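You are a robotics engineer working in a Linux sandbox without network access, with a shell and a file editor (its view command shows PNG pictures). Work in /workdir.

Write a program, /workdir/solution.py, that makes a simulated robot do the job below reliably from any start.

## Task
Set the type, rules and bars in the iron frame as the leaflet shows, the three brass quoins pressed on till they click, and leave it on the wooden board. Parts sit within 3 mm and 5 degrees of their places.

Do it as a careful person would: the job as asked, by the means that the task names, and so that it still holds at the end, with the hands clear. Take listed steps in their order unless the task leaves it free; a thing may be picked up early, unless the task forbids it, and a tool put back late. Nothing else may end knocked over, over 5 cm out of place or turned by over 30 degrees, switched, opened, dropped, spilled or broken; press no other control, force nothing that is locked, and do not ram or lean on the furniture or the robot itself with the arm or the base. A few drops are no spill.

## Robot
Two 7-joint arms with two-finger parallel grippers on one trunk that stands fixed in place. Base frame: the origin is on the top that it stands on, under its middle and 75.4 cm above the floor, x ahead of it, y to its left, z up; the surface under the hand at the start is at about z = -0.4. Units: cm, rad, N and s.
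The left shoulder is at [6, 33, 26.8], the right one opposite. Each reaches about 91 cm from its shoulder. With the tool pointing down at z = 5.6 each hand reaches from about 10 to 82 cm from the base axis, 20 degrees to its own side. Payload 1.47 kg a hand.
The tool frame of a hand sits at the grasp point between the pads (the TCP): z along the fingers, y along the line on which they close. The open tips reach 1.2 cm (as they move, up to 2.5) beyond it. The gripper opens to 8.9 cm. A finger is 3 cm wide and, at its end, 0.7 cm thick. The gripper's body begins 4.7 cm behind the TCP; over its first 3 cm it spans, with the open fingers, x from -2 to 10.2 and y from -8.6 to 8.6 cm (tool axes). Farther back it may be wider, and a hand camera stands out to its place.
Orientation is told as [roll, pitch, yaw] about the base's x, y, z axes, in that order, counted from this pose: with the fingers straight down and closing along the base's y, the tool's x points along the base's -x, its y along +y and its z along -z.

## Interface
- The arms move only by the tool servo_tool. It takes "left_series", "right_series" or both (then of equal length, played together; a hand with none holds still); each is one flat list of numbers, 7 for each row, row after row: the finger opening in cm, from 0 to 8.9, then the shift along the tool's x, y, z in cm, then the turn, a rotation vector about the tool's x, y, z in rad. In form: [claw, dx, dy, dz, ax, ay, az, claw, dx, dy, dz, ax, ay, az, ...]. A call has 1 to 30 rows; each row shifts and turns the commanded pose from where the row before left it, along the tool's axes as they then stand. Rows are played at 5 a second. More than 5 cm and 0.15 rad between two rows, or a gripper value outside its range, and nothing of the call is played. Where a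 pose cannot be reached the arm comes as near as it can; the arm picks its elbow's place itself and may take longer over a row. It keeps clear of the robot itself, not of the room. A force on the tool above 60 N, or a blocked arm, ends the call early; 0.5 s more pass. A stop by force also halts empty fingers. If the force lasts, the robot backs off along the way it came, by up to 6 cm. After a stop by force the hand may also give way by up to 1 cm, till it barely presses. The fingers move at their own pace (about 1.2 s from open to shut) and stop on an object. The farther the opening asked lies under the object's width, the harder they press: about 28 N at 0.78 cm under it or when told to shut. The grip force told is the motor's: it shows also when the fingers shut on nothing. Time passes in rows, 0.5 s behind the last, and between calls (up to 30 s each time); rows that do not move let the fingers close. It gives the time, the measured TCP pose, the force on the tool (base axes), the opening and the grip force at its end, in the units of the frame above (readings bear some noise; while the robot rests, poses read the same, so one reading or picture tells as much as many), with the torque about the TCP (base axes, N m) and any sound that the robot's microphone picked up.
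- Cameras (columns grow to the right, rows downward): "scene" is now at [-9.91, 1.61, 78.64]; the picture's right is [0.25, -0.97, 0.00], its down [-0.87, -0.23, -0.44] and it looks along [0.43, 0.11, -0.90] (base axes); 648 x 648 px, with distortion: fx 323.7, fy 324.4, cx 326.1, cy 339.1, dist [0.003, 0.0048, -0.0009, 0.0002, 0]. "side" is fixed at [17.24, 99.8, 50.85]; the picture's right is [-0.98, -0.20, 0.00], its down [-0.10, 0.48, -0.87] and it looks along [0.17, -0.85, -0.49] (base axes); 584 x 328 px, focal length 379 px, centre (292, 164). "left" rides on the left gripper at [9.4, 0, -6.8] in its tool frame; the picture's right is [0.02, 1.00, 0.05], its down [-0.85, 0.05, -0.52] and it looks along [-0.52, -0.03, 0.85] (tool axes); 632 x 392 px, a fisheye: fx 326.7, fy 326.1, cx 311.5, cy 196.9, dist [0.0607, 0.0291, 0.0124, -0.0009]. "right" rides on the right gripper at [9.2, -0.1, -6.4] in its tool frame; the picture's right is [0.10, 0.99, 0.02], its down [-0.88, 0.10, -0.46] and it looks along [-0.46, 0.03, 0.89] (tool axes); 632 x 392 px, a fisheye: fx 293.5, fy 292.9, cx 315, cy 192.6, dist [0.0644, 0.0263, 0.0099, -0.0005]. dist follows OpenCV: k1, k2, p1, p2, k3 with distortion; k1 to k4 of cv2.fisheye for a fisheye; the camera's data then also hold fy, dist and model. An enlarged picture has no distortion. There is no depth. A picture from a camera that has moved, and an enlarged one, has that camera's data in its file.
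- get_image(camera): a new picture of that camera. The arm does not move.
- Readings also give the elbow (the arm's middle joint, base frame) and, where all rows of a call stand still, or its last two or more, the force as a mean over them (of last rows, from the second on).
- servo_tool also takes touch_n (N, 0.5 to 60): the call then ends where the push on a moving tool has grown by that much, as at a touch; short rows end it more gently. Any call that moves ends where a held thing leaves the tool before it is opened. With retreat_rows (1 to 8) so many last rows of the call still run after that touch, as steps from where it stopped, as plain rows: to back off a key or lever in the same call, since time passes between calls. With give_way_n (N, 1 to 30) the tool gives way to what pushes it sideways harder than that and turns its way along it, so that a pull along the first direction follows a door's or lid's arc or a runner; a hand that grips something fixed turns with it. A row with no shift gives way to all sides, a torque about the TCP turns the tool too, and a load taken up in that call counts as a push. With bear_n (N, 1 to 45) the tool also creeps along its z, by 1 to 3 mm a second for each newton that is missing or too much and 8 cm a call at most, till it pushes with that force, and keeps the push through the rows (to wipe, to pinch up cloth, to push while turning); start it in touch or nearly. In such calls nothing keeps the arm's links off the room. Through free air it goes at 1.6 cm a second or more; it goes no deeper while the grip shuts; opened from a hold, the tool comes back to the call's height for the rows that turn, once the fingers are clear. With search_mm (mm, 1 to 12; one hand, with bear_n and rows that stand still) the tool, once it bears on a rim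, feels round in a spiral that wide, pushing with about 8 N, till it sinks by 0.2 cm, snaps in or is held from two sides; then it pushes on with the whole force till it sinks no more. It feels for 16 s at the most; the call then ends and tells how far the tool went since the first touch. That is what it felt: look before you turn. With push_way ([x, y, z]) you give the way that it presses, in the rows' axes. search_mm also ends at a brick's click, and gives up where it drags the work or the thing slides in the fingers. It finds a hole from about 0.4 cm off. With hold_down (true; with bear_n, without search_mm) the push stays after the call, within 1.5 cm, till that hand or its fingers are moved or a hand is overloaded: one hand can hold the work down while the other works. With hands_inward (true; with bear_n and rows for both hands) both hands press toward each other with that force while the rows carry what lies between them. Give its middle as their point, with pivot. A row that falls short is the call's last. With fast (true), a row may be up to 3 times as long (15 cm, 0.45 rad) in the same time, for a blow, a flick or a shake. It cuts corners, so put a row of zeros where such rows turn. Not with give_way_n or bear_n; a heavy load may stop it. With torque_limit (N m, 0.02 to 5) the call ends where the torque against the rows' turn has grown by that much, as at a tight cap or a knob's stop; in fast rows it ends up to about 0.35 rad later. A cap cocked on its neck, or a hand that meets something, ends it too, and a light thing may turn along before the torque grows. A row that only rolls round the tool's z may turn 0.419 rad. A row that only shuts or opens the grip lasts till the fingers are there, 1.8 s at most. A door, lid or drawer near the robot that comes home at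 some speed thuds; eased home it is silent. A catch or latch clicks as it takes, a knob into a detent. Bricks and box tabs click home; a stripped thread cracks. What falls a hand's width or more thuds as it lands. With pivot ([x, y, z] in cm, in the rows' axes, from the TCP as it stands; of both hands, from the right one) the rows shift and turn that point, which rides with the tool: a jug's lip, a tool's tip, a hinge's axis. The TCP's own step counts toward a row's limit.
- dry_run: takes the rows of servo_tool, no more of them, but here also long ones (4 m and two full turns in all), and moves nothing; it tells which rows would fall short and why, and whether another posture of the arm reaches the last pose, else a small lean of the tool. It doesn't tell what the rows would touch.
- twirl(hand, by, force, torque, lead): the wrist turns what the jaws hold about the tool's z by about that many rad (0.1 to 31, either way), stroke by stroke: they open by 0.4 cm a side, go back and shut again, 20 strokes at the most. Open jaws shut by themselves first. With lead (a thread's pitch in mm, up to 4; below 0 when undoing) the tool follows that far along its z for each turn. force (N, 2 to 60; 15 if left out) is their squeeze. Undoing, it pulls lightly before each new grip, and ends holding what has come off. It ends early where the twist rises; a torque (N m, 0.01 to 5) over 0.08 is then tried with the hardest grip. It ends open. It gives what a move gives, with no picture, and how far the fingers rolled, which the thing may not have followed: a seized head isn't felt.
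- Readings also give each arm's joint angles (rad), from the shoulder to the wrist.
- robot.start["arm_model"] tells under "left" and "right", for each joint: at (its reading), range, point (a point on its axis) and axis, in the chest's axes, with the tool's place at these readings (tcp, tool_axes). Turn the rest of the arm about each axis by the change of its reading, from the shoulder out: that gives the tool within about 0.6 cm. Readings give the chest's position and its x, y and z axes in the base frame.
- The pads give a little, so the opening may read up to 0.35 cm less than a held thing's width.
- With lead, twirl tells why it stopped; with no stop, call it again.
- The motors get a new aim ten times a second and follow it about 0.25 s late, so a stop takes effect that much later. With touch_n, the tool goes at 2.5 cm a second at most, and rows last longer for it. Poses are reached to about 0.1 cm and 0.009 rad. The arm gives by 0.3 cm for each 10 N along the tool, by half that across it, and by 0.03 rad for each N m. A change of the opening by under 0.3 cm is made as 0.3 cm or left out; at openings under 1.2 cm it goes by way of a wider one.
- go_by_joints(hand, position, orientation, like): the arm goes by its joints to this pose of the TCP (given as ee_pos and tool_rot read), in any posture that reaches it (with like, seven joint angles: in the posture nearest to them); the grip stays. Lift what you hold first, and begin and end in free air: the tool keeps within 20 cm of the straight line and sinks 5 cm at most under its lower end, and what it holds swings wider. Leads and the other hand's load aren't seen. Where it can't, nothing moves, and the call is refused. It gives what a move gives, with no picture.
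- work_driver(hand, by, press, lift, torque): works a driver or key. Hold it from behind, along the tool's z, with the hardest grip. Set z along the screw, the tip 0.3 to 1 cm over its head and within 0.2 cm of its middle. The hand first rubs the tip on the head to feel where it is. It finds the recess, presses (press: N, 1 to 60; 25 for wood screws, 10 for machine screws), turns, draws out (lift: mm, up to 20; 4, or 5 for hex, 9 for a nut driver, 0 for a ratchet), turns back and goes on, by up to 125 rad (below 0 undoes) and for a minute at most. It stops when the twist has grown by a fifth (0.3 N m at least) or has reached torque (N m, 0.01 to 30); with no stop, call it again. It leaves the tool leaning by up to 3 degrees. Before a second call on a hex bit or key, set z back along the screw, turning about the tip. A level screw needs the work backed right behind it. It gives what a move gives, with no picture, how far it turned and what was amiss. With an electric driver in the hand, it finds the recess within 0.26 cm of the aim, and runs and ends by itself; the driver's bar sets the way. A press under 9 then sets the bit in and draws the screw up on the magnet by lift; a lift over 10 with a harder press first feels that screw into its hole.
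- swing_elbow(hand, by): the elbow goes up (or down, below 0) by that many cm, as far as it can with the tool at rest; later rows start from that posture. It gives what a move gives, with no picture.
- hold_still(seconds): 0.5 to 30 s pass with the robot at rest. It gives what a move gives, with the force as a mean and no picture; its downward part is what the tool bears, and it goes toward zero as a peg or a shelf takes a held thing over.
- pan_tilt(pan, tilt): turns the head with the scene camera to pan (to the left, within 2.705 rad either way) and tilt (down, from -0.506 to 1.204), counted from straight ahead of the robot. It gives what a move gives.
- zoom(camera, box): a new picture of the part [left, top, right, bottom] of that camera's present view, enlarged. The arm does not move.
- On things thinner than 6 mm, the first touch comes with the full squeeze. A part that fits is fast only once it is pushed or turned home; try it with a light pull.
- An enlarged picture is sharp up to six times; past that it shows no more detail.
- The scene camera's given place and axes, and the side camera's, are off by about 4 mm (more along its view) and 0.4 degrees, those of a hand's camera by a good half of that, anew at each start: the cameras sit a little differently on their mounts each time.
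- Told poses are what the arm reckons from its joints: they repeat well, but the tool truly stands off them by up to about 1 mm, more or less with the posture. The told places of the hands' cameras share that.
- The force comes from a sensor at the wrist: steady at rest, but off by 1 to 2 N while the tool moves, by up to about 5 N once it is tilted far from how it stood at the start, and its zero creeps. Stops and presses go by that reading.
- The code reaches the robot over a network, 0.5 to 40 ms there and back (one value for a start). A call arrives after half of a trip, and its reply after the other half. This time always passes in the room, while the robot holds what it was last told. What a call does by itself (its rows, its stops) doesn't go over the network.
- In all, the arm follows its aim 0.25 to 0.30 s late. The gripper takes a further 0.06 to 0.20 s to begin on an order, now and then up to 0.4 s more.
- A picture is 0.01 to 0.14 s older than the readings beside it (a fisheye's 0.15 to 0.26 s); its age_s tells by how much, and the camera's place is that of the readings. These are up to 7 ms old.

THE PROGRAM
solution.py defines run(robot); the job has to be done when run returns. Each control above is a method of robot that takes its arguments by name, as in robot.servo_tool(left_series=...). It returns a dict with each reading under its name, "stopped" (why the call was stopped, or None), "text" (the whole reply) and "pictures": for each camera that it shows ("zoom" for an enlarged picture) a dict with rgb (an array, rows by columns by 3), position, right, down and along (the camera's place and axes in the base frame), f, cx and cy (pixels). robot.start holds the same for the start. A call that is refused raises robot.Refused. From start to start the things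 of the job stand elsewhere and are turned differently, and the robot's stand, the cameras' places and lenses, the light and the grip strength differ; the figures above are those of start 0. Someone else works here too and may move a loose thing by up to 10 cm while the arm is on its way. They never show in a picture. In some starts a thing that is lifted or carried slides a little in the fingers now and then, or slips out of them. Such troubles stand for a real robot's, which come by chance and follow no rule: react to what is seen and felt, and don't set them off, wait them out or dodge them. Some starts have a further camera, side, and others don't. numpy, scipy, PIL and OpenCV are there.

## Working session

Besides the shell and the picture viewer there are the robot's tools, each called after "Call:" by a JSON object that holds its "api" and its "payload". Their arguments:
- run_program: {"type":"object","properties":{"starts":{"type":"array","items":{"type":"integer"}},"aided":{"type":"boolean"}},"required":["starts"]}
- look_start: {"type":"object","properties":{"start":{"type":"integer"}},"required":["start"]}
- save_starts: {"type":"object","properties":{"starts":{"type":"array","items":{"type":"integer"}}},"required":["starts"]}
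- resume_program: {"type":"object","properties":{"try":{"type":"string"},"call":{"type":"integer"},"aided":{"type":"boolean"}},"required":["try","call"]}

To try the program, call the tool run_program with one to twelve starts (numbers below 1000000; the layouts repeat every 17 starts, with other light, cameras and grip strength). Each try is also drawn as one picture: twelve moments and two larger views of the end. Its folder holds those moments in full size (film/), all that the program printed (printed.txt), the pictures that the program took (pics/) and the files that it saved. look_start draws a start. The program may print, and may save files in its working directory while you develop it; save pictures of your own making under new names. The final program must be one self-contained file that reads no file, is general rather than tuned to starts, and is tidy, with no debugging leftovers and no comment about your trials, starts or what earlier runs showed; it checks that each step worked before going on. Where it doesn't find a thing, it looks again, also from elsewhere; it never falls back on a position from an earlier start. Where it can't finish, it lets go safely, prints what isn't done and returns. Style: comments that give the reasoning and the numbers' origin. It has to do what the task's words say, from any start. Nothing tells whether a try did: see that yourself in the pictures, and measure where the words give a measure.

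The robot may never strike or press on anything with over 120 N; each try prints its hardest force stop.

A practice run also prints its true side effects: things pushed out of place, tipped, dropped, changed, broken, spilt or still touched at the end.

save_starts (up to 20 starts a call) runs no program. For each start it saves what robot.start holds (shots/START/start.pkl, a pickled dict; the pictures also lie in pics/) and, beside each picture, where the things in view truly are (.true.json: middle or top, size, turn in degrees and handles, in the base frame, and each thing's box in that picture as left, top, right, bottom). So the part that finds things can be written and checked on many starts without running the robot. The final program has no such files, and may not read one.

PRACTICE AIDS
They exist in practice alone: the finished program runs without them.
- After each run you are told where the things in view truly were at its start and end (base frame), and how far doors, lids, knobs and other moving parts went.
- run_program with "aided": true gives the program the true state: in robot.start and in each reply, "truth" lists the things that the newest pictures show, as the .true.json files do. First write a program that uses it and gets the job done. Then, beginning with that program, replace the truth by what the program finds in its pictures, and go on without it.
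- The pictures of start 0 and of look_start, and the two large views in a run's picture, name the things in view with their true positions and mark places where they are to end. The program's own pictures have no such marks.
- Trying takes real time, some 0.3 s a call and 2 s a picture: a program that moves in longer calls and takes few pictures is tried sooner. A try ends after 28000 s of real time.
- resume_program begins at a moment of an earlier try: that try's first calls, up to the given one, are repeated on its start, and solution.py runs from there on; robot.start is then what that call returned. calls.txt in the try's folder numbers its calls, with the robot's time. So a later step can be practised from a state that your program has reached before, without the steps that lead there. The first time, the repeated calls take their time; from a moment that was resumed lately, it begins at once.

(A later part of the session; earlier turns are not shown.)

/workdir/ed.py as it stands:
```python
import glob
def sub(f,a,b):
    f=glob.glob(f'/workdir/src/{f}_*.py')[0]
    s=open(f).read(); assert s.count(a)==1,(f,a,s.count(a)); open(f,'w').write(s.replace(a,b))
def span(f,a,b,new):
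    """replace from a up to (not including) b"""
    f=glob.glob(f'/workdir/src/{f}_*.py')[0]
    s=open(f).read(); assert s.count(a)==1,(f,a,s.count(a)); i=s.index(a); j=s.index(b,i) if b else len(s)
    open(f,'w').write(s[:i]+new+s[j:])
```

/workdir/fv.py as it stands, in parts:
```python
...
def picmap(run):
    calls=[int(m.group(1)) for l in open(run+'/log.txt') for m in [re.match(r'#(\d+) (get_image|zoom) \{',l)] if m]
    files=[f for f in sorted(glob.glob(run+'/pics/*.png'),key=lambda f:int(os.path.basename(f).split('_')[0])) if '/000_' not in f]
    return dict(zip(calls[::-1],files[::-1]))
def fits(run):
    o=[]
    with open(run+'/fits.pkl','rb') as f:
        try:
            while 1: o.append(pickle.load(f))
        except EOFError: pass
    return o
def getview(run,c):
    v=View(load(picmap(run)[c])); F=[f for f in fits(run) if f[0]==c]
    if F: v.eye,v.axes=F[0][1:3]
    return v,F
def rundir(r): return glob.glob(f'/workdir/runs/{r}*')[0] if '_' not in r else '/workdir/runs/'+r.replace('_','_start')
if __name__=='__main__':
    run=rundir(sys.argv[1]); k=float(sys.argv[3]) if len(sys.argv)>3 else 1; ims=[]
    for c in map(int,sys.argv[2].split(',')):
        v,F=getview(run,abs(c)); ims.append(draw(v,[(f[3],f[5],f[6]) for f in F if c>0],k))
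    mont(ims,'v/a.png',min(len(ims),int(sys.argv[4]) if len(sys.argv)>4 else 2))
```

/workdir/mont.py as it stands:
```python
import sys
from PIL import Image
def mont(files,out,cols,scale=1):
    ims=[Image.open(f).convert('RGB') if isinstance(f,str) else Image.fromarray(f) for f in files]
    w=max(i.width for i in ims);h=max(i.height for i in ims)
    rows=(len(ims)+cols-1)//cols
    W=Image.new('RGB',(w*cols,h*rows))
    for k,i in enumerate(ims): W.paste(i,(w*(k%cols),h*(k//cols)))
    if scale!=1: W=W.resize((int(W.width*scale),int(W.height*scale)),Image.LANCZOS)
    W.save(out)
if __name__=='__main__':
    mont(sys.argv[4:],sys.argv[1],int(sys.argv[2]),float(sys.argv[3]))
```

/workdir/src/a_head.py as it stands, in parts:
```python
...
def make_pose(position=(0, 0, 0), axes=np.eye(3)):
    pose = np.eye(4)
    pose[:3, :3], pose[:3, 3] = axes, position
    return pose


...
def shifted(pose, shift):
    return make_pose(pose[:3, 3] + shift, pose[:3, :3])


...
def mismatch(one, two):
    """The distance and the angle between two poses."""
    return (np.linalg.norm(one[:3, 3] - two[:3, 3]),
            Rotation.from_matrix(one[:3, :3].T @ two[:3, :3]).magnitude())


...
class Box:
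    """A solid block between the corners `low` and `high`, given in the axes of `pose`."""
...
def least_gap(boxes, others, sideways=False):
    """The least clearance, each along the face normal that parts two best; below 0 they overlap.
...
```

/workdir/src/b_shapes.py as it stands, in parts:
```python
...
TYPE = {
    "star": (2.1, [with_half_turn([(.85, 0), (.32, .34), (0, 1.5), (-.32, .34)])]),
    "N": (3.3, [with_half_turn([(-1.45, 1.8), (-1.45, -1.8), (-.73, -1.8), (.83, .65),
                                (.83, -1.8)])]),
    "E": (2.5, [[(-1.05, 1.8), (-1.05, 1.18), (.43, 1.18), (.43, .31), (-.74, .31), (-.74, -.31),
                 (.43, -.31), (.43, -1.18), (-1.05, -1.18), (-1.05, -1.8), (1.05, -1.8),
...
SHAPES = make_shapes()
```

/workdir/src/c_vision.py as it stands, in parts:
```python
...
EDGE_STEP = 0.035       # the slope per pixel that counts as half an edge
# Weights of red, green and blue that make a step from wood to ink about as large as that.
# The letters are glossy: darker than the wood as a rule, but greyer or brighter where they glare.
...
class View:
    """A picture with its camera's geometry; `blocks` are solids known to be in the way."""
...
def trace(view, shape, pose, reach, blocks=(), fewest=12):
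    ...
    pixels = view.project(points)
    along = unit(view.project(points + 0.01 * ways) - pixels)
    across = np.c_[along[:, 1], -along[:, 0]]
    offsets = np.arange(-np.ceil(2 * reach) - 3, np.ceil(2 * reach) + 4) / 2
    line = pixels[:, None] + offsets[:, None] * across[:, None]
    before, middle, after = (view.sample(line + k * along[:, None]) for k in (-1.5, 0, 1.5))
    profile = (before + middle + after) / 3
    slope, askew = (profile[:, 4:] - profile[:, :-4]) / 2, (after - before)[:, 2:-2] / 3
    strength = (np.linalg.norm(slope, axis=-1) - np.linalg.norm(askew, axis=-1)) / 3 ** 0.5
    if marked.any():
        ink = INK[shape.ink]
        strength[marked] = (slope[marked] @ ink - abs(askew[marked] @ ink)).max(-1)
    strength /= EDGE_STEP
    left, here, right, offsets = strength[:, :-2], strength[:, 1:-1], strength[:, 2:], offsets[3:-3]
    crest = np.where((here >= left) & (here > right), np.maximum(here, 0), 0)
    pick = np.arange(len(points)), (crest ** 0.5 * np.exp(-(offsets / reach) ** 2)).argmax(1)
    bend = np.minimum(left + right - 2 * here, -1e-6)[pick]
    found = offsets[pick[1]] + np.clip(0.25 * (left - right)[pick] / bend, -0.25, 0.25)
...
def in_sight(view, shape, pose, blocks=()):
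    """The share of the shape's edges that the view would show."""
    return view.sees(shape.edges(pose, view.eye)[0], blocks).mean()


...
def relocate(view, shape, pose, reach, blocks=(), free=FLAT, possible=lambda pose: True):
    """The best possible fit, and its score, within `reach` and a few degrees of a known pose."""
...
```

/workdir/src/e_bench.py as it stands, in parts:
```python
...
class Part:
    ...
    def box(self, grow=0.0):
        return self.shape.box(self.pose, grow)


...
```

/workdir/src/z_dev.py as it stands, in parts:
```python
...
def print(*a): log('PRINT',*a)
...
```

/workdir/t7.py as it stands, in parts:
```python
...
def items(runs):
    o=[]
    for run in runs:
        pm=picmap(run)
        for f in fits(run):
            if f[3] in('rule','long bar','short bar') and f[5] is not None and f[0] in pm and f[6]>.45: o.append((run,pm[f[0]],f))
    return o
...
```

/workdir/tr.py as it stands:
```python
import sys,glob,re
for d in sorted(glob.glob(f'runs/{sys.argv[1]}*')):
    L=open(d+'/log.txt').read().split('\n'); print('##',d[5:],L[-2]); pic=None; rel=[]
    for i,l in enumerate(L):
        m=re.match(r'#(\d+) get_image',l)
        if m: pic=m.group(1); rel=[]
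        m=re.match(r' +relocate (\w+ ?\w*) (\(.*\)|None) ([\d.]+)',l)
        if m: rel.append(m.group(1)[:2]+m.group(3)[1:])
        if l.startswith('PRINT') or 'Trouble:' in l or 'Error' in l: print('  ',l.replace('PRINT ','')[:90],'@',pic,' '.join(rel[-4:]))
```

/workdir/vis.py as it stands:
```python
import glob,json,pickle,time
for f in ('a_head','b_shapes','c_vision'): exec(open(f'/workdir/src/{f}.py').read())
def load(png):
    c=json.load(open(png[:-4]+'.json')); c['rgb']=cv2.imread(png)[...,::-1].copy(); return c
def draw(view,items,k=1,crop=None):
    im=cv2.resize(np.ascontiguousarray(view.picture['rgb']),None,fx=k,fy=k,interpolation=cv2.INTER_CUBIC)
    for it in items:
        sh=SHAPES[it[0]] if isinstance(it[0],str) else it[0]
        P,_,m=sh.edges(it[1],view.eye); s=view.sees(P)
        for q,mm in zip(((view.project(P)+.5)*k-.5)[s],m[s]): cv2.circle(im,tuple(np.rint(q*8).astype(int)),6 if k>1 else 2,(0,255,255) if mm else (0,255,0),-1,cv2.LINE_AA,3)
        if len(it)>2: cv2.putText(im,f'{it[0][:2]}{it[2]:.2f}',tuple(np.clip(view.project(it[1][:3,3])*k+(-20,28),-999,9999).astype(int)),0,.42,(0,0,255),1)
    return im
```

Call:
{"api": "run_program", "payload": {"starts": [119,120,122,125,128,131,132,134]}}

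```text
start 119: the program ran to its end; ended at 975 s after 614 calls; force stops 0; side effects: none; picture: runs/017_start119/film.png
truly, at the start (base frame, cm): iron frame middle [30.3, 12.7, 1.5], turned -98.0 degrees; wooden board top [32.2, 12.4, -0.4], turned -98.0 degrees; wooden rule middle [36.5, -11.3, 1.7], turned -103.0 degrees; star ornament middle [36.1, 34.3, 1.7], turned -2.0 degrees; wood letter n middle [43.3, 48.3, 1.7], turned -86.0 degrees; wood letter e middle [35.2, 39.1, 1.7], turned 103.0 degrees; wood letter p middle [37.2, 48.3, 1.7], turned -109.0 degrees; wood letter o middle [40.3, 27.1, 1.7], turned -92.0 degrees; star ornament middle [28.9, 35.6, 1.7], turned 64.0 degrees; wooden rule middle [34.4, -8.6, 1.7], turned 75.0 degrees; wood letter o middle [43.1, 38.1, 1.7], turned 131.0 degrees; wood letter i middle [26.1, 29.7, 1.7], turned -98.0 degrees; wood letter d middle [46.6, 15.9, 1.7], turned 82.0 degrees; wood letter u middle [12.0, 41.9, 0.8], turned -104.0 degrees; wood letter t middle [45.5, 22.3, 1.7], turned 42.0 degrees; wood letter s middle [28.6, 42.1, 1.7], turned -95.0 degrees
truly, at the end (base frame, cm): iron frame middle [30.3, 12.7, 1.5], turned -98.0 degrees; wooden board top [32.2, 12.4, -0.4], turned -98.0 degrees; wooden rule middle [27.2, 14.8, 2.2], turned -98.0 degrees; star ornament middle [35.6, 20.7, 2.2], turned 82.0 degrees; wood letter n middle [35.2, 18.1, 2.2], turned -98.0 degrees; wood letter e middle [34.8, 15.2, 2.2], turned -98.0 degrees; wood letter p middle [34.5, 12.5, 2.2], turned -98.0 degrees; wood letter o middle [34.1, 9.5, 2.2], turned -98.0 degrees; star ornament middle [33.7, 6.9, 2.2], turned 82.0 degrees; wooden rule middle [32.2, 14.1, 2.2], turned 82.0 degrees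; wood letter o middle [30.5, 20.8, 2.2], turned 82.0 degrees; wood letter i middle [30.2, 18.6, 2.2], turned -98.0 degrees; wood letter d middle [29.9, 16.3, 2.2], turned -98.0 degrees; wood letter u middle [29.5, 13.3, 2.2], turned -98.0 degrees; wood letter t middle [29.2, 10.5, 2.2], turned -98.0 degrees; wood letter s middle [28.8, 7.8, 2.2], turned -98.0 degrees

start 120: the program ran to its end; ended at 989 s after 673 calls; force stops 0; side effects: none; picture: runs/017_start120/film.png
truly, at the start (base frame, cm): iron frame middle [27.2, -17.5, 0.9], turned -91.0 degrees; wooden board top [29.1, -17.5, -1.0], turned -91.0 degrees; wooden rule middle [37.3, -37.1, 1.0], turned 83.0 degrees; star ornament middle [35.3, 0.6, 1.0], turned -30.0 degrees; wood letter n middle [38.0, 8.9, 1.0], turned -166.0 degrees; wood letter e middle [3.0, 17.1, 0.2], turned -134.0 degrees; wood letter p middle [28.8, 11.6, 1.0], turned 16.0 degrees; wood letter o middle [41.6, -4.3, 1.0], turned -39.0 degrees; star ornament middle [21.3, 4.6, 1.0], turned -54.0 degrees; wooden rule middle [34.3, -39.2, 1.0], turned 89.0 degrees; wood letter o middle [38.4, 15.2, 1.0], turned 150.0 degrees; wood letter i middle [21.3, -1.6, 1.0], turned -91.0 degrees; wood letter d middle [28.8, -1.7, 1.0], turned -91.0 degrees; wood letter u middle [11.1, 9.3, 0.2], turned 12.0 degrees; wood letter t middle [26.5, 16.8, 1.0], turned -79.0 degrees; wood letter s middle [40.2, -10.3, 1.0], turned 98.0 degrees
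truly, at the end (base frame, cm): iron frame middle [27.2, -17.5, 0.9], turned -91.0 degrees; wooden board top [29.1, -17.5, -1.0], turned -91.0 degrees; wooden rule middle [33.9, -15.9, 1.5], turned 89.0 degrees; star ornament middle [31.5, -8.9, 1.5], turned -91.0 degrees; wood letter n middle [31.4, -11.6, 1.5], turned 89.0 degrees; wood letter e middle [31.4, -14.5, 1.5], turned -91.0 degrees; wood letter p middle [31.4, -17.2, 1.5], turned -91.0 degrees; wood letter o middle [31.3, -20.2, 1.5], turned -91.0 degrees; star ornament middle [31.3, -22.8, 1.5], turned -91.0 degrees; wooden rule middle [23.8, -15.8, 1.5], turned 89.0 degrees; wood letter o middle [26.4, -9.4, 1.5], turned 89.0 degrees; wood letter i middle [26.4, -11.7, 1.5], turned -91.0 degrees; wood letter d middle [26.4, -13.9, 1.5], turned -91.0 degrees; wood letter u middle [26.3, -17.0, 1.5], turned -91.0 degrees; wood letter t middle [26.3, -19.9, 1.5], turned -91.0 degrees; wood letter s middle [26.3, -22.5, 1.5], turned 89.0 degrees

start 122: the program ran to its end; ended at 900 s after 601 calls; force stops 0; side effects: none; picture: runs/017_start122/film.png
truly, at the start (base frame, cm): iron frame middle [27.5, 2.7, 1.8], turned -86.0 degrees; wooden board top [29.5, 2.9, 0.0], turned -86.0 degrees; wooden rule middle [38.8, -19.7, 2.0], turned 104.0 degrees; star ornament middle [28.2, 26.6, 2.0], turned -49.0 degrees; wood letter n middle [35.7, 38.0, 2.0], turned -96.0 degrees; wood letter e middle [35.5, 25.5, 2.0], turned 47.0 degrees; wood letter p middle [41.4, 14.7, 2.0], turned 95.0 degrees; wood letter o middle [17.8, 35.6, 2.0], turned 21.0 degrees; star ornament middle [20.0, 26.2, 2.0], turned -96.0 degrees; wooden rule middle [35.4, -20.1, 2.0], turned 99.0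 degrees; wood letter o middle [35.9, 19.3, 2.0], turned 6.0 degrees; wood letter i middle [20.1, 18.3, 2.0], turned -86.0 degrees; wood letter d middle [28.0, 18.8, 2.0], turned -86.0 degrees; wood letter u middle [32.4, 31.4, 2.0], turned -169.0 degrees; wood letter t middle [19.3, 30.7, 2.0], turned 101.0 degrees; wood letter s middle [42.2, 6.3, 2.0], turned 76.0 degrees
truly, at the end (base frame, cm): iron frame middle [27.5, 2.7, 1.8], turned -86.0 degrees; wooden board top [29.5, 2.9, 0.0], turned -86.0 degrees; wooden rule middle [24.0, 4.2, 2.5], turned 94.0 degrees; star ornament middle [31.1, 11.6, 2.5], turned -86.0 degrees; wood letter n middle [31.3, 8.9, 2.5], turned -86.0 degrees; wood letter e middle [31.5, 6.0, 2.5], turned -86.0 degrees; wood letter p middle [31.6, 3.4, 2.5], turned -86.0 degrees; wood letter o middle [26.2, 10.8, 2.5], turned -86.0 degrees; star ornament middle [32.0, -2.3, 2.5], turned -86.0 degrees; wooden rule middle [29.1, 4.5, 2.5], turned 94.0 degrees; wood letter o middle [31.8, 0.4, 2.5], turned -86.0 degrees; wood letter i middle [26.3, 8.5, 2.5], turned -86.0 degrees; wood letter d middle [26.4, 6.2, 2.5], turned -86.0 degrees; wood letter u middle [26.6, 3.2, 2.5], turned -86.0 degrees; wood letter t middle [26.8, 0.3, 2.5], turned -86.0 degrees; wood letter s middle [27.0, -2.4, 2.5], turned 94.0 degrees

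start 125: the program ran to its end; ended at 1226 s after 765 calls; force stops 0; side effects: none; picture: runs/017_start125/film.png
truly, at the start (base frame, cm): iron frame middle [25.7, 10.7, 1.6], turned -105.0 degrees; wooden board top [27.6, 10.2, -0.3], turned -105.0 degrees; wooden rule middle [31.4, -10.1, 1.7], turned 76.0 degrees; star ornament middle [39.6, 15.6, 1.7], turned 178.0 degrees; wood letter n middle [43.3, 38.2, 1.7], turned -116.0 degrees; wood letter e middle [14.4, 42.6, 0.9], turned 0.0 degrees; wood letter p middle [34.1, 33.8, 1.7], turned 46.0 degrees; wood letter o middle [39.1, 21.7, 1.7], turned 133.0 degrees; star ornament middle [24.9, 32.8, 1.7], turned 75.0 degrees; wooden rule middle [27.8, -11.4, 1.7], turned 75.0 degrees; wood letter o middle [40.0, 8.8, 1.7], turned -163.0 degrees; wood letter i middle [23.4, 27.1, 1.7], turned -105.0 degrees; wood letter d middle [31.0, 25.1, 1.7], turned -105.0 degrees; wood letter u middle [27.3, 45.7, 1.7], turned 70.0 degrees; wood letter t middle [40.8, 27.4, 1.7], turned 53.0 degrees; wood letter s middle [37.1, 39.8, 1.7], turned 77.0 degrees
truly, at the end (base frame, cm): iron frame middle [25.7, 10.7, 1.6], turned -105.0 degrees; wooden board top [27.6, 10.2, -0.3], turned -105.0 degrees; wooden rule middle [27.8, 11.9, 2.2], turned 75.0 degrees; star ornament middle [32.0, 18.0, 2.2], turned -105.0 degrees; wood letter n middle [31.3, 15.4, 2.2], turned -105.0 degrees; wood letter e middle [30.5, 12.6, 2.2], turned -105.0 degrees; wood letter p middle [29.8, 10.0, 2.2], turned -105.0 degrees; wood letter o middle [27.0, 18.7, 2.2], turned -105.0 degrees; star ornament middle [28.4, 4.5, 2.2], turned 75.0 degrees; wooden rule middle [22.9, 13.2, 2.2], turned 75.0 degrees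; wood letter o middle [29.1, 7.1, 2.2], turned -105.0 degrees; wood letter i middle [26.4, 16.5, 2.2], turned -105.0 degrees; wood letter d middle [25.8, 14.3, 2.2], turned -105.0 degrees; wood letter u middle [25.0, 11.4, 2.2], turned -105.0 degrees; wood letter t middle [24.3, 8.6, 2.2], turned -105.0 degrees; wood letter s middle [23.6, 6.0, 2.2], turned 75.0 degrees

start 128: the program ran to its end; ended at 1192 s after 828 calls; force stops 0; side effects: none; picture: runs/017_start128/film.png
truly, at the start (base frame, cm): iron frame middle [27.1, 2.2, 1.3], turned -91.0 degrees; wooden board top [29.1, 2.1, -0.5], turned -91.0 degrees; wooden rule middle [38.9, -21.3, 1.5], turned -81.0 degrees; star ornament middle [29.5, 24.7, 1.5], turned 150.0 degrees; wood letter n middle [39.3, 6.5, 1.5], turned -105.0 degrees; wood letter e middle [28.4, 32.1, 1.5], turned 82.0 degrees; wood letter p middle [38.5, 30.8, 1.5], turned 113.0 degrees; wood letter o middle [36.6, 19.8, 1.5], turned 161.0 degrees; star ornament middle [20.3, 25.4, 1.5], turned -82.0 degrees; wooden rule middle [34.8, -19.6, 1.5], turned 94.0 degrees; wood letter o middle [35.8, 36.9, 1.5], turned -23.0 degrees; wood letter i middle [21.1, 18.5, 1.5], turned -91.0 degrees; wood letter d middle [40.4, 13.0, 1.5], turned -80.0 degrees; wood letter u middle [19.4, 38.2, 1.5], turned -79.0 degrees; wood letter t middle [41.0, 17.5, 1.5], turned 71.0 degrees; wood letter s middle [20.4, 31.5, 1.5], turned 82.0 degrees
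truly, at the end (base frame, cm): iron frame middle [27.2, 2.3, 1.3], turned -91.0 degrees; wooden board top [29.1, 2.1, -0.5], turned -91.0 degrees; wooden rule middle [23.9, 4.0, 2.0], turned -91.0 degrees; star ornament middle [31.5, 10.8, 2.0], turned 89.0 degrees; wood letter n middle [31.5, 8.1, 2.0], turned -91.0 degrees; wood letter e middle [31.4, 5.2, 2.0], turned -91.0 degrees; wood letter p middle [31.3, 2.5, 2.0], turned -91.0 degrees; wood letter o middle [31.3, -0.5, 2.0], turned 89.0 degrees; star ornament middle [31.2, -3.1, 2.0], turned -91.0 degrees; wooden rule middle [28.9, 3.9, 2.0], turned 89.0 degrees; wood letter o middle [26.5, 10.4, 2.0], turned -91.0 degrees; wood letter i middle [26.5, 8.1, 2.0], turned -91.0 degrees; wood letter d middle [26.4, 5.8, 2.0], turned -91.0 degrees; wood letter u middle [26.3, 2.8, 2.0], turned -91.0 degrees; wood letter t middle [26.3, -0.1, 2.0], turned -91.0 degrees; wood letter s middle [26.2, -2.8, 2.0], turned 89.0 degrees

start 131: the program ran to its end; ended at 923 s after 616 calls; force stops 0; side effects: none; picture: runs/017_start131/film.png
truly, at the start (base frame, cm): iron frame middle [28.8, -4.5, 1.7], turned -89.0 degrees; wooden board top [30.8, -4.5, -0.2], turned -89.0 degrees; wooden rule middle [40.6, -23.9, 1.9], turned 89.0 degrees; star ornament middle [29.9, 16.7, 1.9], turned 102.0 degrees; wood letter n middle [43.6, 2.5, 1.9], turned -125.0 degrees; wood letter e middle [3.2, 22.0, 1.0], turned 150.0 degrees; wood letter p middle [22.8, 29.1, 1.9], turned 11.0 degrees; wood letter o middle [36.9, 12.1, 1.9], turned 176.0 degrees; star ornament middle [20.7, 19.2, 1.9], turned 107.0 degrees; wooden rule middle [37.3, -27.5, 1.9], turned -100.0 degrees; wood letter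 o middle [37.3, 27.3, 1.9], turned 25.0 degrees; wood letter i middle [22.1, 10.6, 1.9], turned -89.0 degrees; wood letter d middle [30.0, 10.8, 1.9], turned -89.0 degrees; wood letter u middle [37.2, 18.2, 1.9], turned -91.0 degrees; wood letter t middle [28.9, 30.0, 1.9], turned -144.0 degrees; wood letter s middle [29.8, 22.7, 1.9], turned 35.0 degrees
truly, at the end (base frame, cm): iron frame middle [28.8, -4.5, 1.7], turned -89.0 degrees; wooden board top [30.8, -4.5, -0.2], turned -89.0 degrees; wooden rule middle [35.5, -2.7, 2.4], turned 91.0 degrees; star ornament middle [32.8, 4.2, 2.4], turned 91.0 degrees; wood letter n middle [32.9, 1.5, 2.4], turned -89.0 degrees; wood letter e middle [32.9, -1.4, 2.4], turned -89.0 degrees; wood letter p middle [33.0, -4.1, 2.4], turned -89.0 degrees; wood letter o middle [33.0, -7.1, 2.4], turned 91.0 degrees; star ornament middle [33.1, -9.7, 2.4], turned 91.0 degrees; wooden rule middle [25.4, -2.9, 2.4], turned -89.0 degrees; wood letter o middle [27.8, 3.6, 2.4], turned -89.0 degrees; wood letter i middle [27.9, 1.3, 2.4], turned -89.0 degrees; wood letter d middle [27.9, -1.0, 2.4], turned -89.0 degrees; wood letter u middle [28.0, -4.0, 2.4], turned -89.0 degrees; wood letter t middle [28.0, -6.9, 2.4], turned -89.0 degrees; wood letter s middle [28.1, -9.6, 2.4], turned -89.0 degrees

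start 132: the program ran to its end; ended at 1154 s after 762 calls; force stops 0; side effects: none; picture: runs/017_start132/film.png
truly, at the start (base frame, cm): iron frame middle [28.0, -0.6, 0.9], turned -91.0 degrees; wooden board top [29.9, -0.6, -1.0], turned -91.0 degrees; wooden rule middle [38.8, -23.7, 1.0], turned 91.0 degrees; star ornament middle [27.8, 20.7, 1.0], turned 78.0 degrees; wood letter n middle [37.1, 14.6, 1.0], turned 85.0 degrees; wood letter e middle [27.8, 28.0, 1.0], turned 69.0 degrees; wood letter p middle [42.9, 5.8, 1.0], turned -160.0 degrees; wood letter o middle [19.9, 33.1, 1.0], turned 124.0 degrees; star ornament middle [9.8, 22.0, 0.2], turned -179.0 degrees; wooden rule middle [35.4, -23.5, 1.0], turned 88.0 degrees; wood letter o middle [38.4, 33.3, 1.0], turned -154.0 degrees; wood letter i middle [22.0, 14.8, 1.0], turned -91.0 degrees; wood letter d middle [29.6, 14.7, 1.0], turned -91.0 degrees; wood letter u middle [39.0, 25.4, 1.0], turned -163.0 degrees; wood letter t middle [42.3, 13.4, 1.0], turned 121.0 degrees; wood letter s middle [20.1, 27.3, 1.0], turned -75.0 degrees
truly, at the end (base frame, cm): iron frame middle [28.0, -0.6, 0.9], turned -90.0 degrees; wooden board top [29.9, -0.6, -1.0], turned -91.0 degrees; wooden rule middle [24.7, 1.1, 1.5], turned 90.0 degrees; star ornament middle [32.3, 8.0, 1.5], turned 90.0 degrees; wood letter n middle [32.2, 5.3, 1.5], turned 90.0 degrees; wood letter e middle [32.2, 2.4, 1.5], turned -90.0 degrees; wood letter p middle [32.2, -0.2, 1.5], turned -90.0 degrees; wood letter o middle [32.2, -3.3, 1.5], turned 90.0 degrees; star ornament middle [32.1, -5.9, 1.5], turned -90.0 degrees; wooden rule middle [29.7, 1.1, 1.5], turned 90.0 degrees; wood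 letter o middle [27.3, 7.5, 1.5], turned 90.0 degrees; wood letter i middle [27.2, 5.2, 1.5], turned -90.0 degrees; wood letter d middle [27.2, 3.0, 1.5], turned -90.0 degrees; wood letter u middle [27.2, -0.1, 1.5], turned -90.0 degrees; wood letter t middle [27.2, -2.9, 1.5], turned -90.0 degrees; wood letter s middle [27.1, -5.6, 1.5], turned -90.0 degrees

start 134: the program ran to its end; ended at 822 s after 524 calls; force stops 0; side effects: none; picture: runs/017_start134/film.png
truly, at the start (base frame, cm): iron frame middle [30.0, -6.3, 1.5], turned -93.0 degrees; wooden board top [32.0, -6.4, -0.3], turned -93.0 degrees; wooden rule middle [40.3, -29.3, 1.7], turned 89.0 degrees; star ornament middle [46.8, 2.2, 1.7], turned -30.0 degrees; wood letter n middle [38.8, 8.2, 1.7], turned 120.0 degrees; wood letter e middle [8.9, 20.3, 0.9], turned -120.0 degrees; wood letter p middle [25.5, 26.3, 1.7], turned 15.0 degrees; wood letter o middle [42.5, -11.1, 1.7], turned 97.0 degrees; star ornament middle [26.0, 16.4, 1.7], turned -72.0 degrees; wooden rule middle [36.4, -28.9, 1.7], turned -100.0 degrees; wood letter o middle [43.2, 27.0, 1.7], turned 170.0 degrees; wood letter i middle [24.4, 9.7, 1.7], turned -93.0 degrees; wood letter d middle [32.4, 9.3, 1.7], turned -93.0 degrees; wood letter u middle [41.6, 15.9, 1.7], turned 26.0 degrees; wood letter t middle [35.4, 27.7, 1.7], turned 45.0 degrees; wood letter s middle [31.9, 19.3, 1.7], turned -98.0 degrees
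truly, at the end (base frame, cm): iron frame middle [30.0, -6.3, 1.5], turned -93.0 degrees; wooden board top [32.0, -6.4, -0.3], turned -93.0 degrees; wooden rule middle [40.3, -29.3, 1.7], turned 89.0 degrees; star ornament middle [34.7, 2.2, 2.2], turned -93.0 degrees; wood letter n middle [34.5, -0.5, 2.2], turned 87.0 degrees; wood letter e middle [34.3, -3.4, 2.2], turned -93.0 degrees; wood letter p middle [34.2, -6.1, 2.2], turned -93.0 degrees; wood letter o middle [34.0, -9.1, 2.2], turned 87.0 degrees; star ornament middle [33.9, -11.8, 2.2], turned -93.0 degrees; wooden rule middle [31.8, -4.7, 2.2], turned -93.0 degrees; wood letter o middle [29.6, 1.9, 2.2], turned 87.0 degrees; wood letter i middle [29.5, -0.4, 2.2], turned -93.0 degrees; wood letter d middle [29.2, -2.7, 2.2], turned -93.0 degrees; wood letter u middle [29.2, -5.7, 2.2], turned -93.0 degrees; wood letter t middle [29.0, -8.6, 2.2], turned -93.0 degrees; wood letter s middle [28.9, -11.3, 2.2], turned -93.0 degrees
```

```bash
cd /workdir; python3 tr.py 017; for d in runs/017*; do echo $d; grep -hE "QUOIN|PRESS|heard|SLID|left the tool" $d/log.txt | sed -E 's/^(#[0-9]+).* F (\[[^]]*\]).*(heard[^]]*|left the tool).*/\1 \2 \3/; s/ +/ /g; s/QUOIN \[.*\]/Q/' | tr '\n' ';' | cut -c1-600; echo; done
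```

```text
## 017_start119 real 1619 cpu 152
   the frame is not where it was @ 492 fr.48
   the long bar is not where it was @ 550 lo.41
   the long bar is not where it was @ 572 lo.40
   the long bar is not where it was @ 597 lo.44
## 017_start120 real 1664 cpu 116
   the frame is not where it was @ 494 fr.38
## 017_start122 real 1541 cpu 152
   the frame is not where it was @ 471 fr.49
   the long bar is not where it was @ 538 lo.50
   the long bar is not where it was @ 562 lo.48
   the long bar is not where it was @ 587 lo.47
## 017_start125 real 2001 cpu 145
   the finger did not get behind the rule @ 510 fr.66 ru.68
   the frame is not where it was @ 571 fr.46
   the quoin did not come along @ 712 qu.79
   the quoin is nowhere to be seen @ 732 fr.45 fr.26 fr.29 fr.17
## 017_start128 real 2068 cpu 188
   the star is not where it was @ 221 st.07
   the O did not come along @ 323 O.84
   the quoin does not click @ 628 fr.66
   no hand can get at the quoin @ 721 fr.64
   no hand can get at the quoin @ 801 fr.69 fr.28 fr.41 fr.36
   no hand can get at the quoin @ 813 fr.69 fr.28 fr.42 fr.36
## 017_start131 real 1586 cpu 137
   the short bar does not go home @ 535 fr.79 sh.41 sh.81
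   the short bar does not go home @ 586 fr.71 sh.38 sh.71
   no hand can get at the short bar @ 601 fr.15 fr.20 fr.19 fr.19
## 017_start132 real 1987 cpu 158
   the frame is not where it was @ 48 fr.48
   the frame is not where it was @ 159 fr.46
   the long bar is not where it was @ 570 lo.47
## 017_start134 real 1424 cpu 166
   the S is not where it was @ 446 S.02
   no hand can get at the rule @ 483 fr.84 S.77
   no hand can get at the rule @ 497 fr.72 fr.27 fr.39 fr.35
   no hand can get at the rule @ 509 fr.71 fr.27 fr.38 fr.33
runs/017_start119

runs/017_start120
 SLID E [-0.2 -0. 0.64] 0.4; SLID P [-0.04 -0. 0.33] -0.9; SLID O [-0.11 0. 0.26] 1.5; Q 0.12; PRESS 0.2;#600 [-1.1, -2.8, 10.8] heard: snap'; Q 0.09; PRESS 0.2;#637 [-3.7, -0.6, 11.6] heard: snap'; Q 0.11; PRESS 0.21;#663 [-3.3, 1.9, 9.2] heard: snap';

runs/017_start122
 SLID star [-0.22 -0. 0.24] 0.4; SLID I [-0.01 -0. 0.33] -0.5; SLID T [-0.24 0. 0.43] -1.3; SLID S [-0.07 -0. 0.31] -1.9;

runs/017_start125
 SLID N [-0.04 -0. 1.09] 9.1; SLID E [ 0.12 -0. 0.05] -3.0; Q 0.1; PRESS 0.19;#678 [-1.0, -3.0, 13.3] heard: snap'; Q 0.13; PRESS 0.17;#703 [-1.7, -5.1, 16.3] heard: snap';#718 [-0.6, -0.5, 0.1] left the tool;

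runs/017_start128
#326 [0.4, 0.1, 0.4] left the tool; Q 0.15; PRESS 0.17;#608 [-0.8, -3.1, 32.8] heard: snap'; Q -0.02; PRESS 0.09; PRESS 0.08; Q 2.49; Q 2.56; Q 2.51; Q 2.58; Q 1.05; Q 1.03; Q 0.67; Q 0.85; Q 0.82; Q 1.01; Q 0.56; Q 1.06; Q 0.69; Q 0.87; Q 0.63; Q 1.05; Q 0.8; Q 1.06; Q 0.31; PRESS 0.2;#787 [-1.5, -4.0, 19.3] heard: snap';

runs/017_start131
 SLID P [-0. -0. 0.41] 0.9; SLID O [0.01 0. 0.38] 0.8;

runs/017_start132
 SLID rule [ 0.84 -0. 0.64] 3.7; SLID rule [ 0.88 -0. 0.49] 1.3; Q 0.11; PRESS 0.21;#681 [-0.7, -3.1, 8.7] heard: snap'; Q 0.12; PRESS 0.23;#711 [-1.9, -3.5, 13.6] heard: snap'; Q 0.12; PRESS 0.21;#752 [-4.2, -4.2, 25.5] heard: snap';

runs/017_start134
```

```bash
cd /workdir
python3 - <<'EOF'
s=open('fv.py').read()
s=s.replace("""    run=rundir(sys.argv[1]); k=float(sys.argv[3]) if len(sys.argv)>3 else 1; ims=[]
    for c in map(int,sys.argv[2].split(',')):
""","""    k=float(sys.argv[3]) if len(sys.argv)>3 else 1; ims=[]
    for c in sys.argv[2].split(','):
        run=rundir(sys.argv[1]+('_'+c.split(':')[0] if ':' in c else '')); c=int(c.split(':')[-1])
""")
s=s.replace("def getview","""def blocks(f):
    return [Box(make_pose(m,a),-h,h) for a,m,h in f[7]]
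def getview""")
open('fv.py','w').write(s)
EOF
python3 fv.py 017 119:492,120:494,122:471,125:571,132:48,132:159 1 2; cp v/a.png v/b.png; python3 fv.py 017 119:550,119:572,122:538,132:570 1 2
```

```text
(no output)
```

View /workdir/v/b.png

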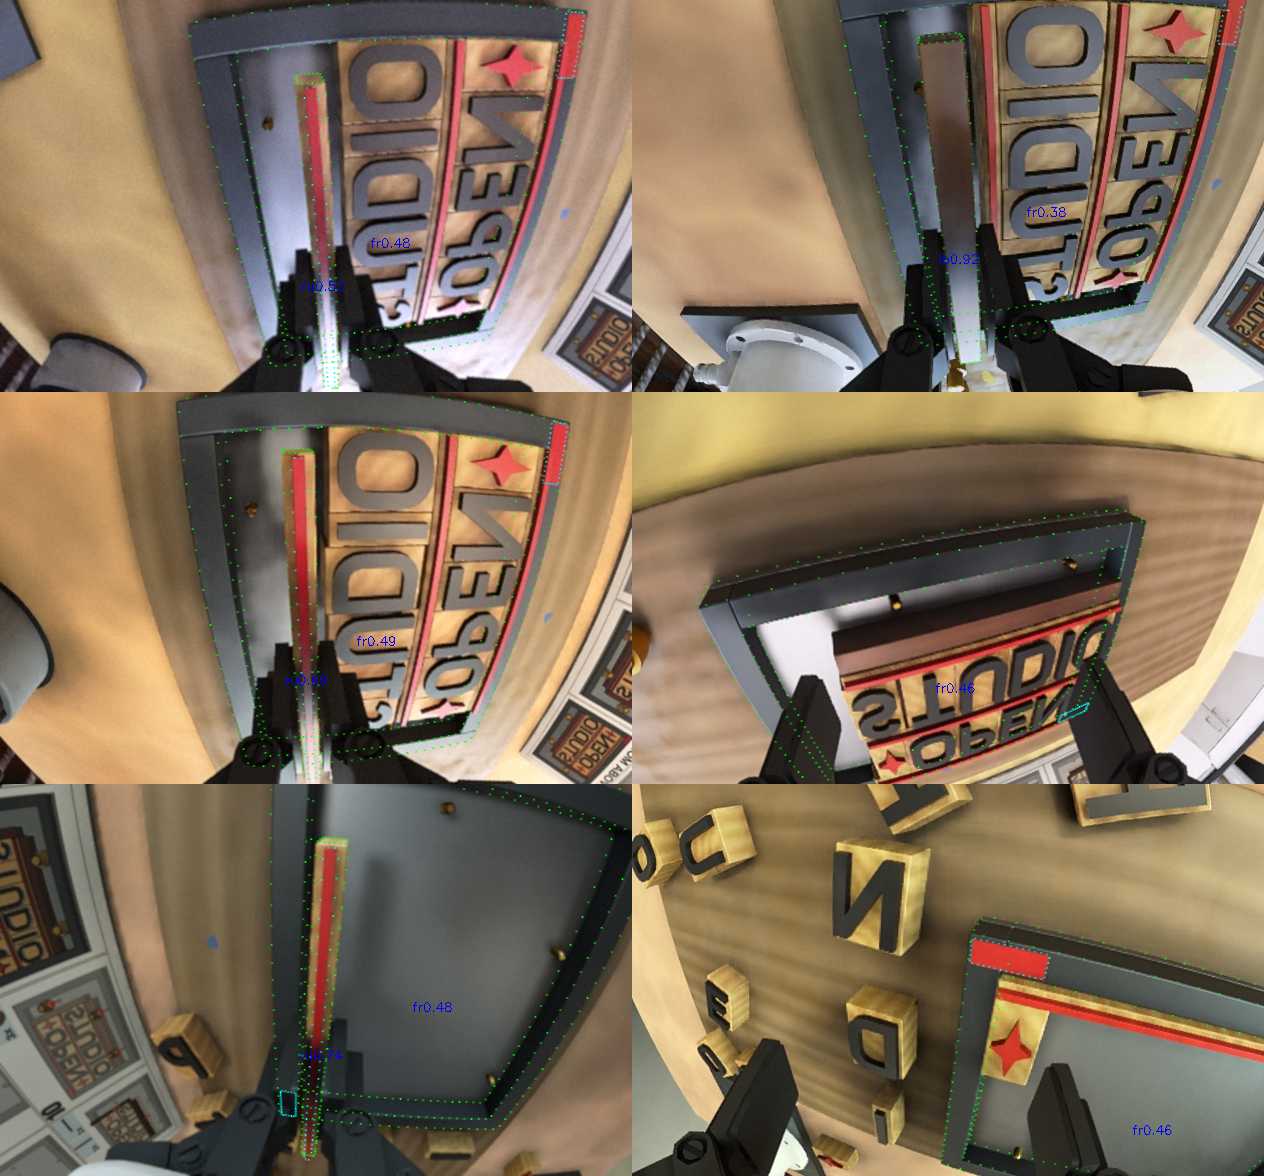

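View /workdir/v/a.png

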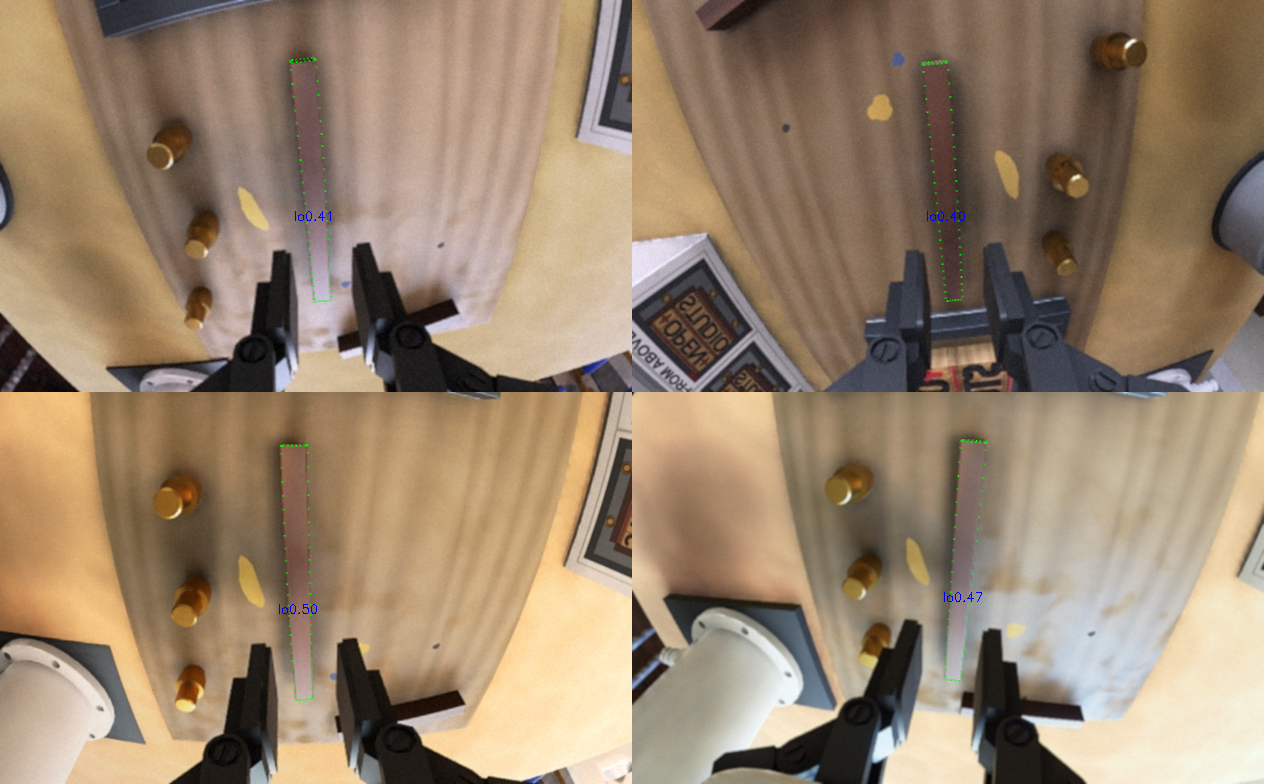

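```bash
cd /workdir && python3 - <<'EOF'
from ed import *
sub('c','''    strength = (np.linalg.norm(slope, axis=-1) - np.linalg.norm(askew, axis=-1)) / 3 ** 0.5
''','''    strength = np.linalg.norm(slope @ TONES, axis=-1) - np.linalg.norm(askew @ TONES, axis=-1)
''')
sub('c','''# Weights of red, green''','''# Brightness, warmth and redness.  Hue counts for more: the bars are as bright as the board.
TONES = np.float32([[1 / 3, 1 / 3, 1 / 3], [.41, 0, -.41], [.24, -.47, .24]]).T
# Weights of red, green''')
EOF
cat > t10.py <<'EOF'
from fv import *
import vis
rng=np.random.default_rng(0); D={}
for run in sorted(glob.glob('runs/017*')):
    pm=picmap(run); last={}
    for f in fits(run):
        if f[0] in pm and 'zoom' not in pm[f[0]] and f[0]>45 and len(f[7]):
            k=(f[0],f[3],tuple(f[4][:2,3].round()))
            if k not in last or f[6]>last[k][1][6]: last[k]=(pm[f[0]],f)
    for k,x in last.items():
        if x[1][6]>.3: D.setdefault('type' if k[1] in TYPE else 'bar' if 'bar' in k[1] else k[1],[]).append(x)
T0=vis.TONES.copy()
for kind,I in D.items():
    I.sort(key=lambda x:x[1][6]); print(kind,len(I),np.percentile([x[1][6] for x in I],[0,1,5,25,50]).round(2))
    I=I[:16]+I[16::max(1,len(I)//24)]; V=[]
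    for png,f in I:
        v=View(load(png)); v.eye,v.axes=f[1:3]; sh=SHAPES[f[3]]; b=blocks(f)
        for _ in range(50):
            a=rng.uniform(0,7); q=shifted(f[5],rng.uniform(3,9)*np.array([np.cos(a),np.sin(a),0]))
            if in_sight(v,sh,q)>.7 and (kind=='frame' or least_gap([sh.box(q)],b[10:]+[sh.box(f[5])])>1.4): break
        V.append((v,sh,f[4],q,b))
    for w in ((1,1,1),(1,1.5,3),(1,2,5),(1,2,8)):
        vis.TONES=np.float32(T0*w)
        t=[relocate(v,sh,p,1.3,b)[1] for v,sh,p,q,b in V]; n=[relocate(v,sh,q,1.3,b)[1] for v,sh,p,q,b in V]
        print('  ',w,'true',np.percentile(t,[0,10,25,50]).round(2),'null',np.percentile(n,[25,50,75,90,100]).round(2),flush=True)
EOF
time python3 t10.py
```

```text
rule 149 [0.52 0.54 0.59 0.65 0.71]
   (1, 1, 1) true [0.52 0.56 0.6  0.64] null [0.02 0.05 0.12 0.2  0.41]
   (1, 1.5, 3) true [0.53 0.57 0.61 0.66] null [0.01 0.06 0.12 0.18 0.43]
   (1, 2, 5) true [0.53 0.57 0.62 0.66] null [0.02 0.06 0.11 0.21 0.43]
   (1, 2, 8) true [0.53 0.57 0.61 0.66] null [0.02 0.06 0.11 0.19 0.42]
frame 506 [0.38 0.49 0.56 0.64 0.7 ]
   (1, 1, 1) true [0.3  0.48 0.52 0.61] null [0.04 0.06 0.11 0.16 0.26]
   (1, 1.5, 3) true [0.3  0.49 0.53 0.62] null [0.05 0.06 0.11 0.15 0.26]
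   (1, 2, 5) true [0.3  0.47 0.53 0.63] null [0.05 0.06 0.11 0.15 0.26]
   (1, 2, 8) true [0.31 0.5  0.53 0.63] null [0.05 0.07 0.12 0.16 0.26]
type 521 [0.55 0.65 0.7  0.77 0.82]
   (1, 1, 1) true [0.55 0.65 0.67 0.76] null [0.   0.02 0.06 0.11 0.2 ]
   (1, 1.5, 3) true [0.59 0.65 0.68 0.77] null [0.   0.02 0.06 0.09 0.19]
   (1, 2, 5) true [0.61 0.66 0.68 0.74] null [0.   0.02 0.07 0.11 0.19]
   (1, 2, 8) true [0.63 0.66 0.68 0.75] null [0.   0.03 0.07 0.11 0.2 ]
bar 84 [0.4  0.41 0.47 0.62 0.69]
   (1, 1, 1) true [0.4  0.47 0.57 0.65] null [0.03 0.08 0.17 0.24 0.59]
   (1, 1.5, 3) true [0.44 0.56 0.61 0.7 ] null [0.02 0.08 0.19 0.24 0.63]
   (1, 2, 5) true [0.48 0.6  0.66 0.76] null [0.04 0.08 0.19 0.25 0.64]
   (1, 2, 8) true [0.53 0.64 0.68 0.78] null [0.06 0.1  0.19 0.28 0.65]
quoin 30 [0.63 0.63 0.64 0.7  0.78]
   (1, 1, 1) true [0.63 0.68 0.71 0.78] null [0.02 0.03 0.06 0.14 0.2 ]
   (1, 1.5, 3) true [0.67 0.75 0.77 0.82] null [0.01 0.04 0.07 0.13 0.19]
   (1, 2, 5) true [0.67 0.73 0.79 0.84] null [0.02 0.04 0.07 0.13 0.2 ]
   (1, 2, 8) true [0.65 0.71 0.79 0.83] null [0.03 0.06 0.09 0.15 0.22]
real	1m28.166s
user	1m27.088s
sys	0m0.802s
```

```bash
cd /workdir && python3 - <<'EOF'
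from ed import *
sub('c','[.41, 0, -.41], [.24, -.47, .24]','[.8, 0, -.8], [1.4, -2.8, 1.4]')
from fv import *
A=[]
for run in sorted(glob.glob('runs/017*')):
    pm=picmap(run)
    for f in fits(run):
        if f[3]=='frame' and f[0]>45 and len(f[7]) and 'zoom' not in pm.get(f[0],'zoom'):
            A.append((np.linalg.norm((f[5]-f[4])[:2,3]),np.degrees(mismatch(f[4],f[5])[1]),f[6],run[-3:],f[0]))
print(np.percentile([a[:2] for a in A],[50,90,99,100],axis=0).round(2))
for a in sorted(A)[::-1][:8]: print('%.2f %.2f %.2f %s:%d'%a)
EOF
grep -n -A32 "===== short bar" runs/017_start131/log.txt | grep -E "GAPS|touch" | cut -c1-260 | head; grep -E "GAPS (short|long)" runs/017_start131/log.txt | tr '\n' ';'; python3 fv.py 017 131:535,134:483,128:-628,128:721 1 2
```

```text
[[0.05 0.11]
 [0.12 0.41]
 [1.34 0.97]
 [1.44 1.18]]
1.44 0.03 0.56 120:454
1.42 0.05 0.66 128:628
1.39 0.08 0.64 128:721
1.36 0.36 0.64 119:415
1.35 0.06 0.76 120:460
1.34 0.27 0.63 119:411
1.33 0.10 0.81 119:80
1.32 0.13 0.69 119:74
809-#496 746.7 R [33.57, -38.19, 4.35] [0, 0, 175] F [0.4, 0.6, 0.6] w 2.36 0.0 J [0.1, -0.3, 0.0] {'touch_n': 3.5}  
816-#501 756.0 R [30.42, -12.02, 5.96] [0, 0, -179] F [0.1, -0.2, 1.0] w 1.2 22.0 J [0.5, 0.3, 0.6] {'touch_n': 3.5} ["stopped in row 6 (right hand): the force on the tool changed by as much as was asked; the commanded pose now lies on the row's line, as far a
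823-    GAPS short bar [0.6  0.13] -0.2
825-#507 763.2 R [30.44, -8.77, 4.73] [-9, 0, -179] F [0.5, 0.2, 0.7] w 8.88 0.1 J [0.6, 0.2, 0.4] {'touch_n': 3.5}  
826-#508 764.8 R [30.47, -7.82, 4.75] [-8, 0, -179] F [0.7, -0.4, 0.5] w 8.88 0.2 J [0.6, 0.2, 0.5] {'touch_n': 3.5}  
918-    GAPS short bar [0.59 0.03] 0.0
920-#558 844.1 R [30.49, -8.73, 4.71] [9, 0, 1] F [0.2, 0.7, 0.6] w 8.88 0.1 J [1.3, -0.5, -2.6] {'touch_n': 3.5}  
921-#559 846.0 R [30.43, -7.86, 4.66] [8, 0, 1] F [-0.1, 0.4, 0.6] w 8.88 0.1 J [1.3, -0.5, -2.6] {'touch_n': 3.5} ["stopped in row 5 (right hand): the force on the tool changed by as much as was asked; the commanded pose now lies on the row's line, as far alo
927-    GAPS short bar [0.5  0.09] -0.0
929-#563 851.3 R [30.45, -8.61, 4.71] [9, 0, 1] F [0.1, 1.0, 0.4] w 8.88 0.1 J [1.3, -0.5, -2.6] {'touch_n': 3.5}  
    GAPS long bar [0.1  0.67] -0.2;    GAPS long bar [ 0.17 -0.03] 0.4;    GAPS short bar [0.6  0.13] -0.2;    GAPS short bar [0.61 0.11] -0.0;    GAPS short bar [0.63 0.12] 0.1;    GAPS short bar [0.62 0.12] 0.1;    GAPS short bar [0.6  0.12] -0.0;    GAPS short bar [0.62 0.13] 0.0;    GAPS short bar [0.62 0.13] 0.1;    GAPS short bar [0.59 0.03] 0.0;    GAPS short bar [0.5  0.09] -0.0;    GAPS short bar [0.49 0.09] -0.2;    GAPS short bar [0.5  0.09] -0.1;    GAPS short bar [0.59 0.09] -0.1;    GAPS short bar [0.56 0.1 ] -0.3;    GAPS short bar [0.58 0.1 ] -0.4;
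```

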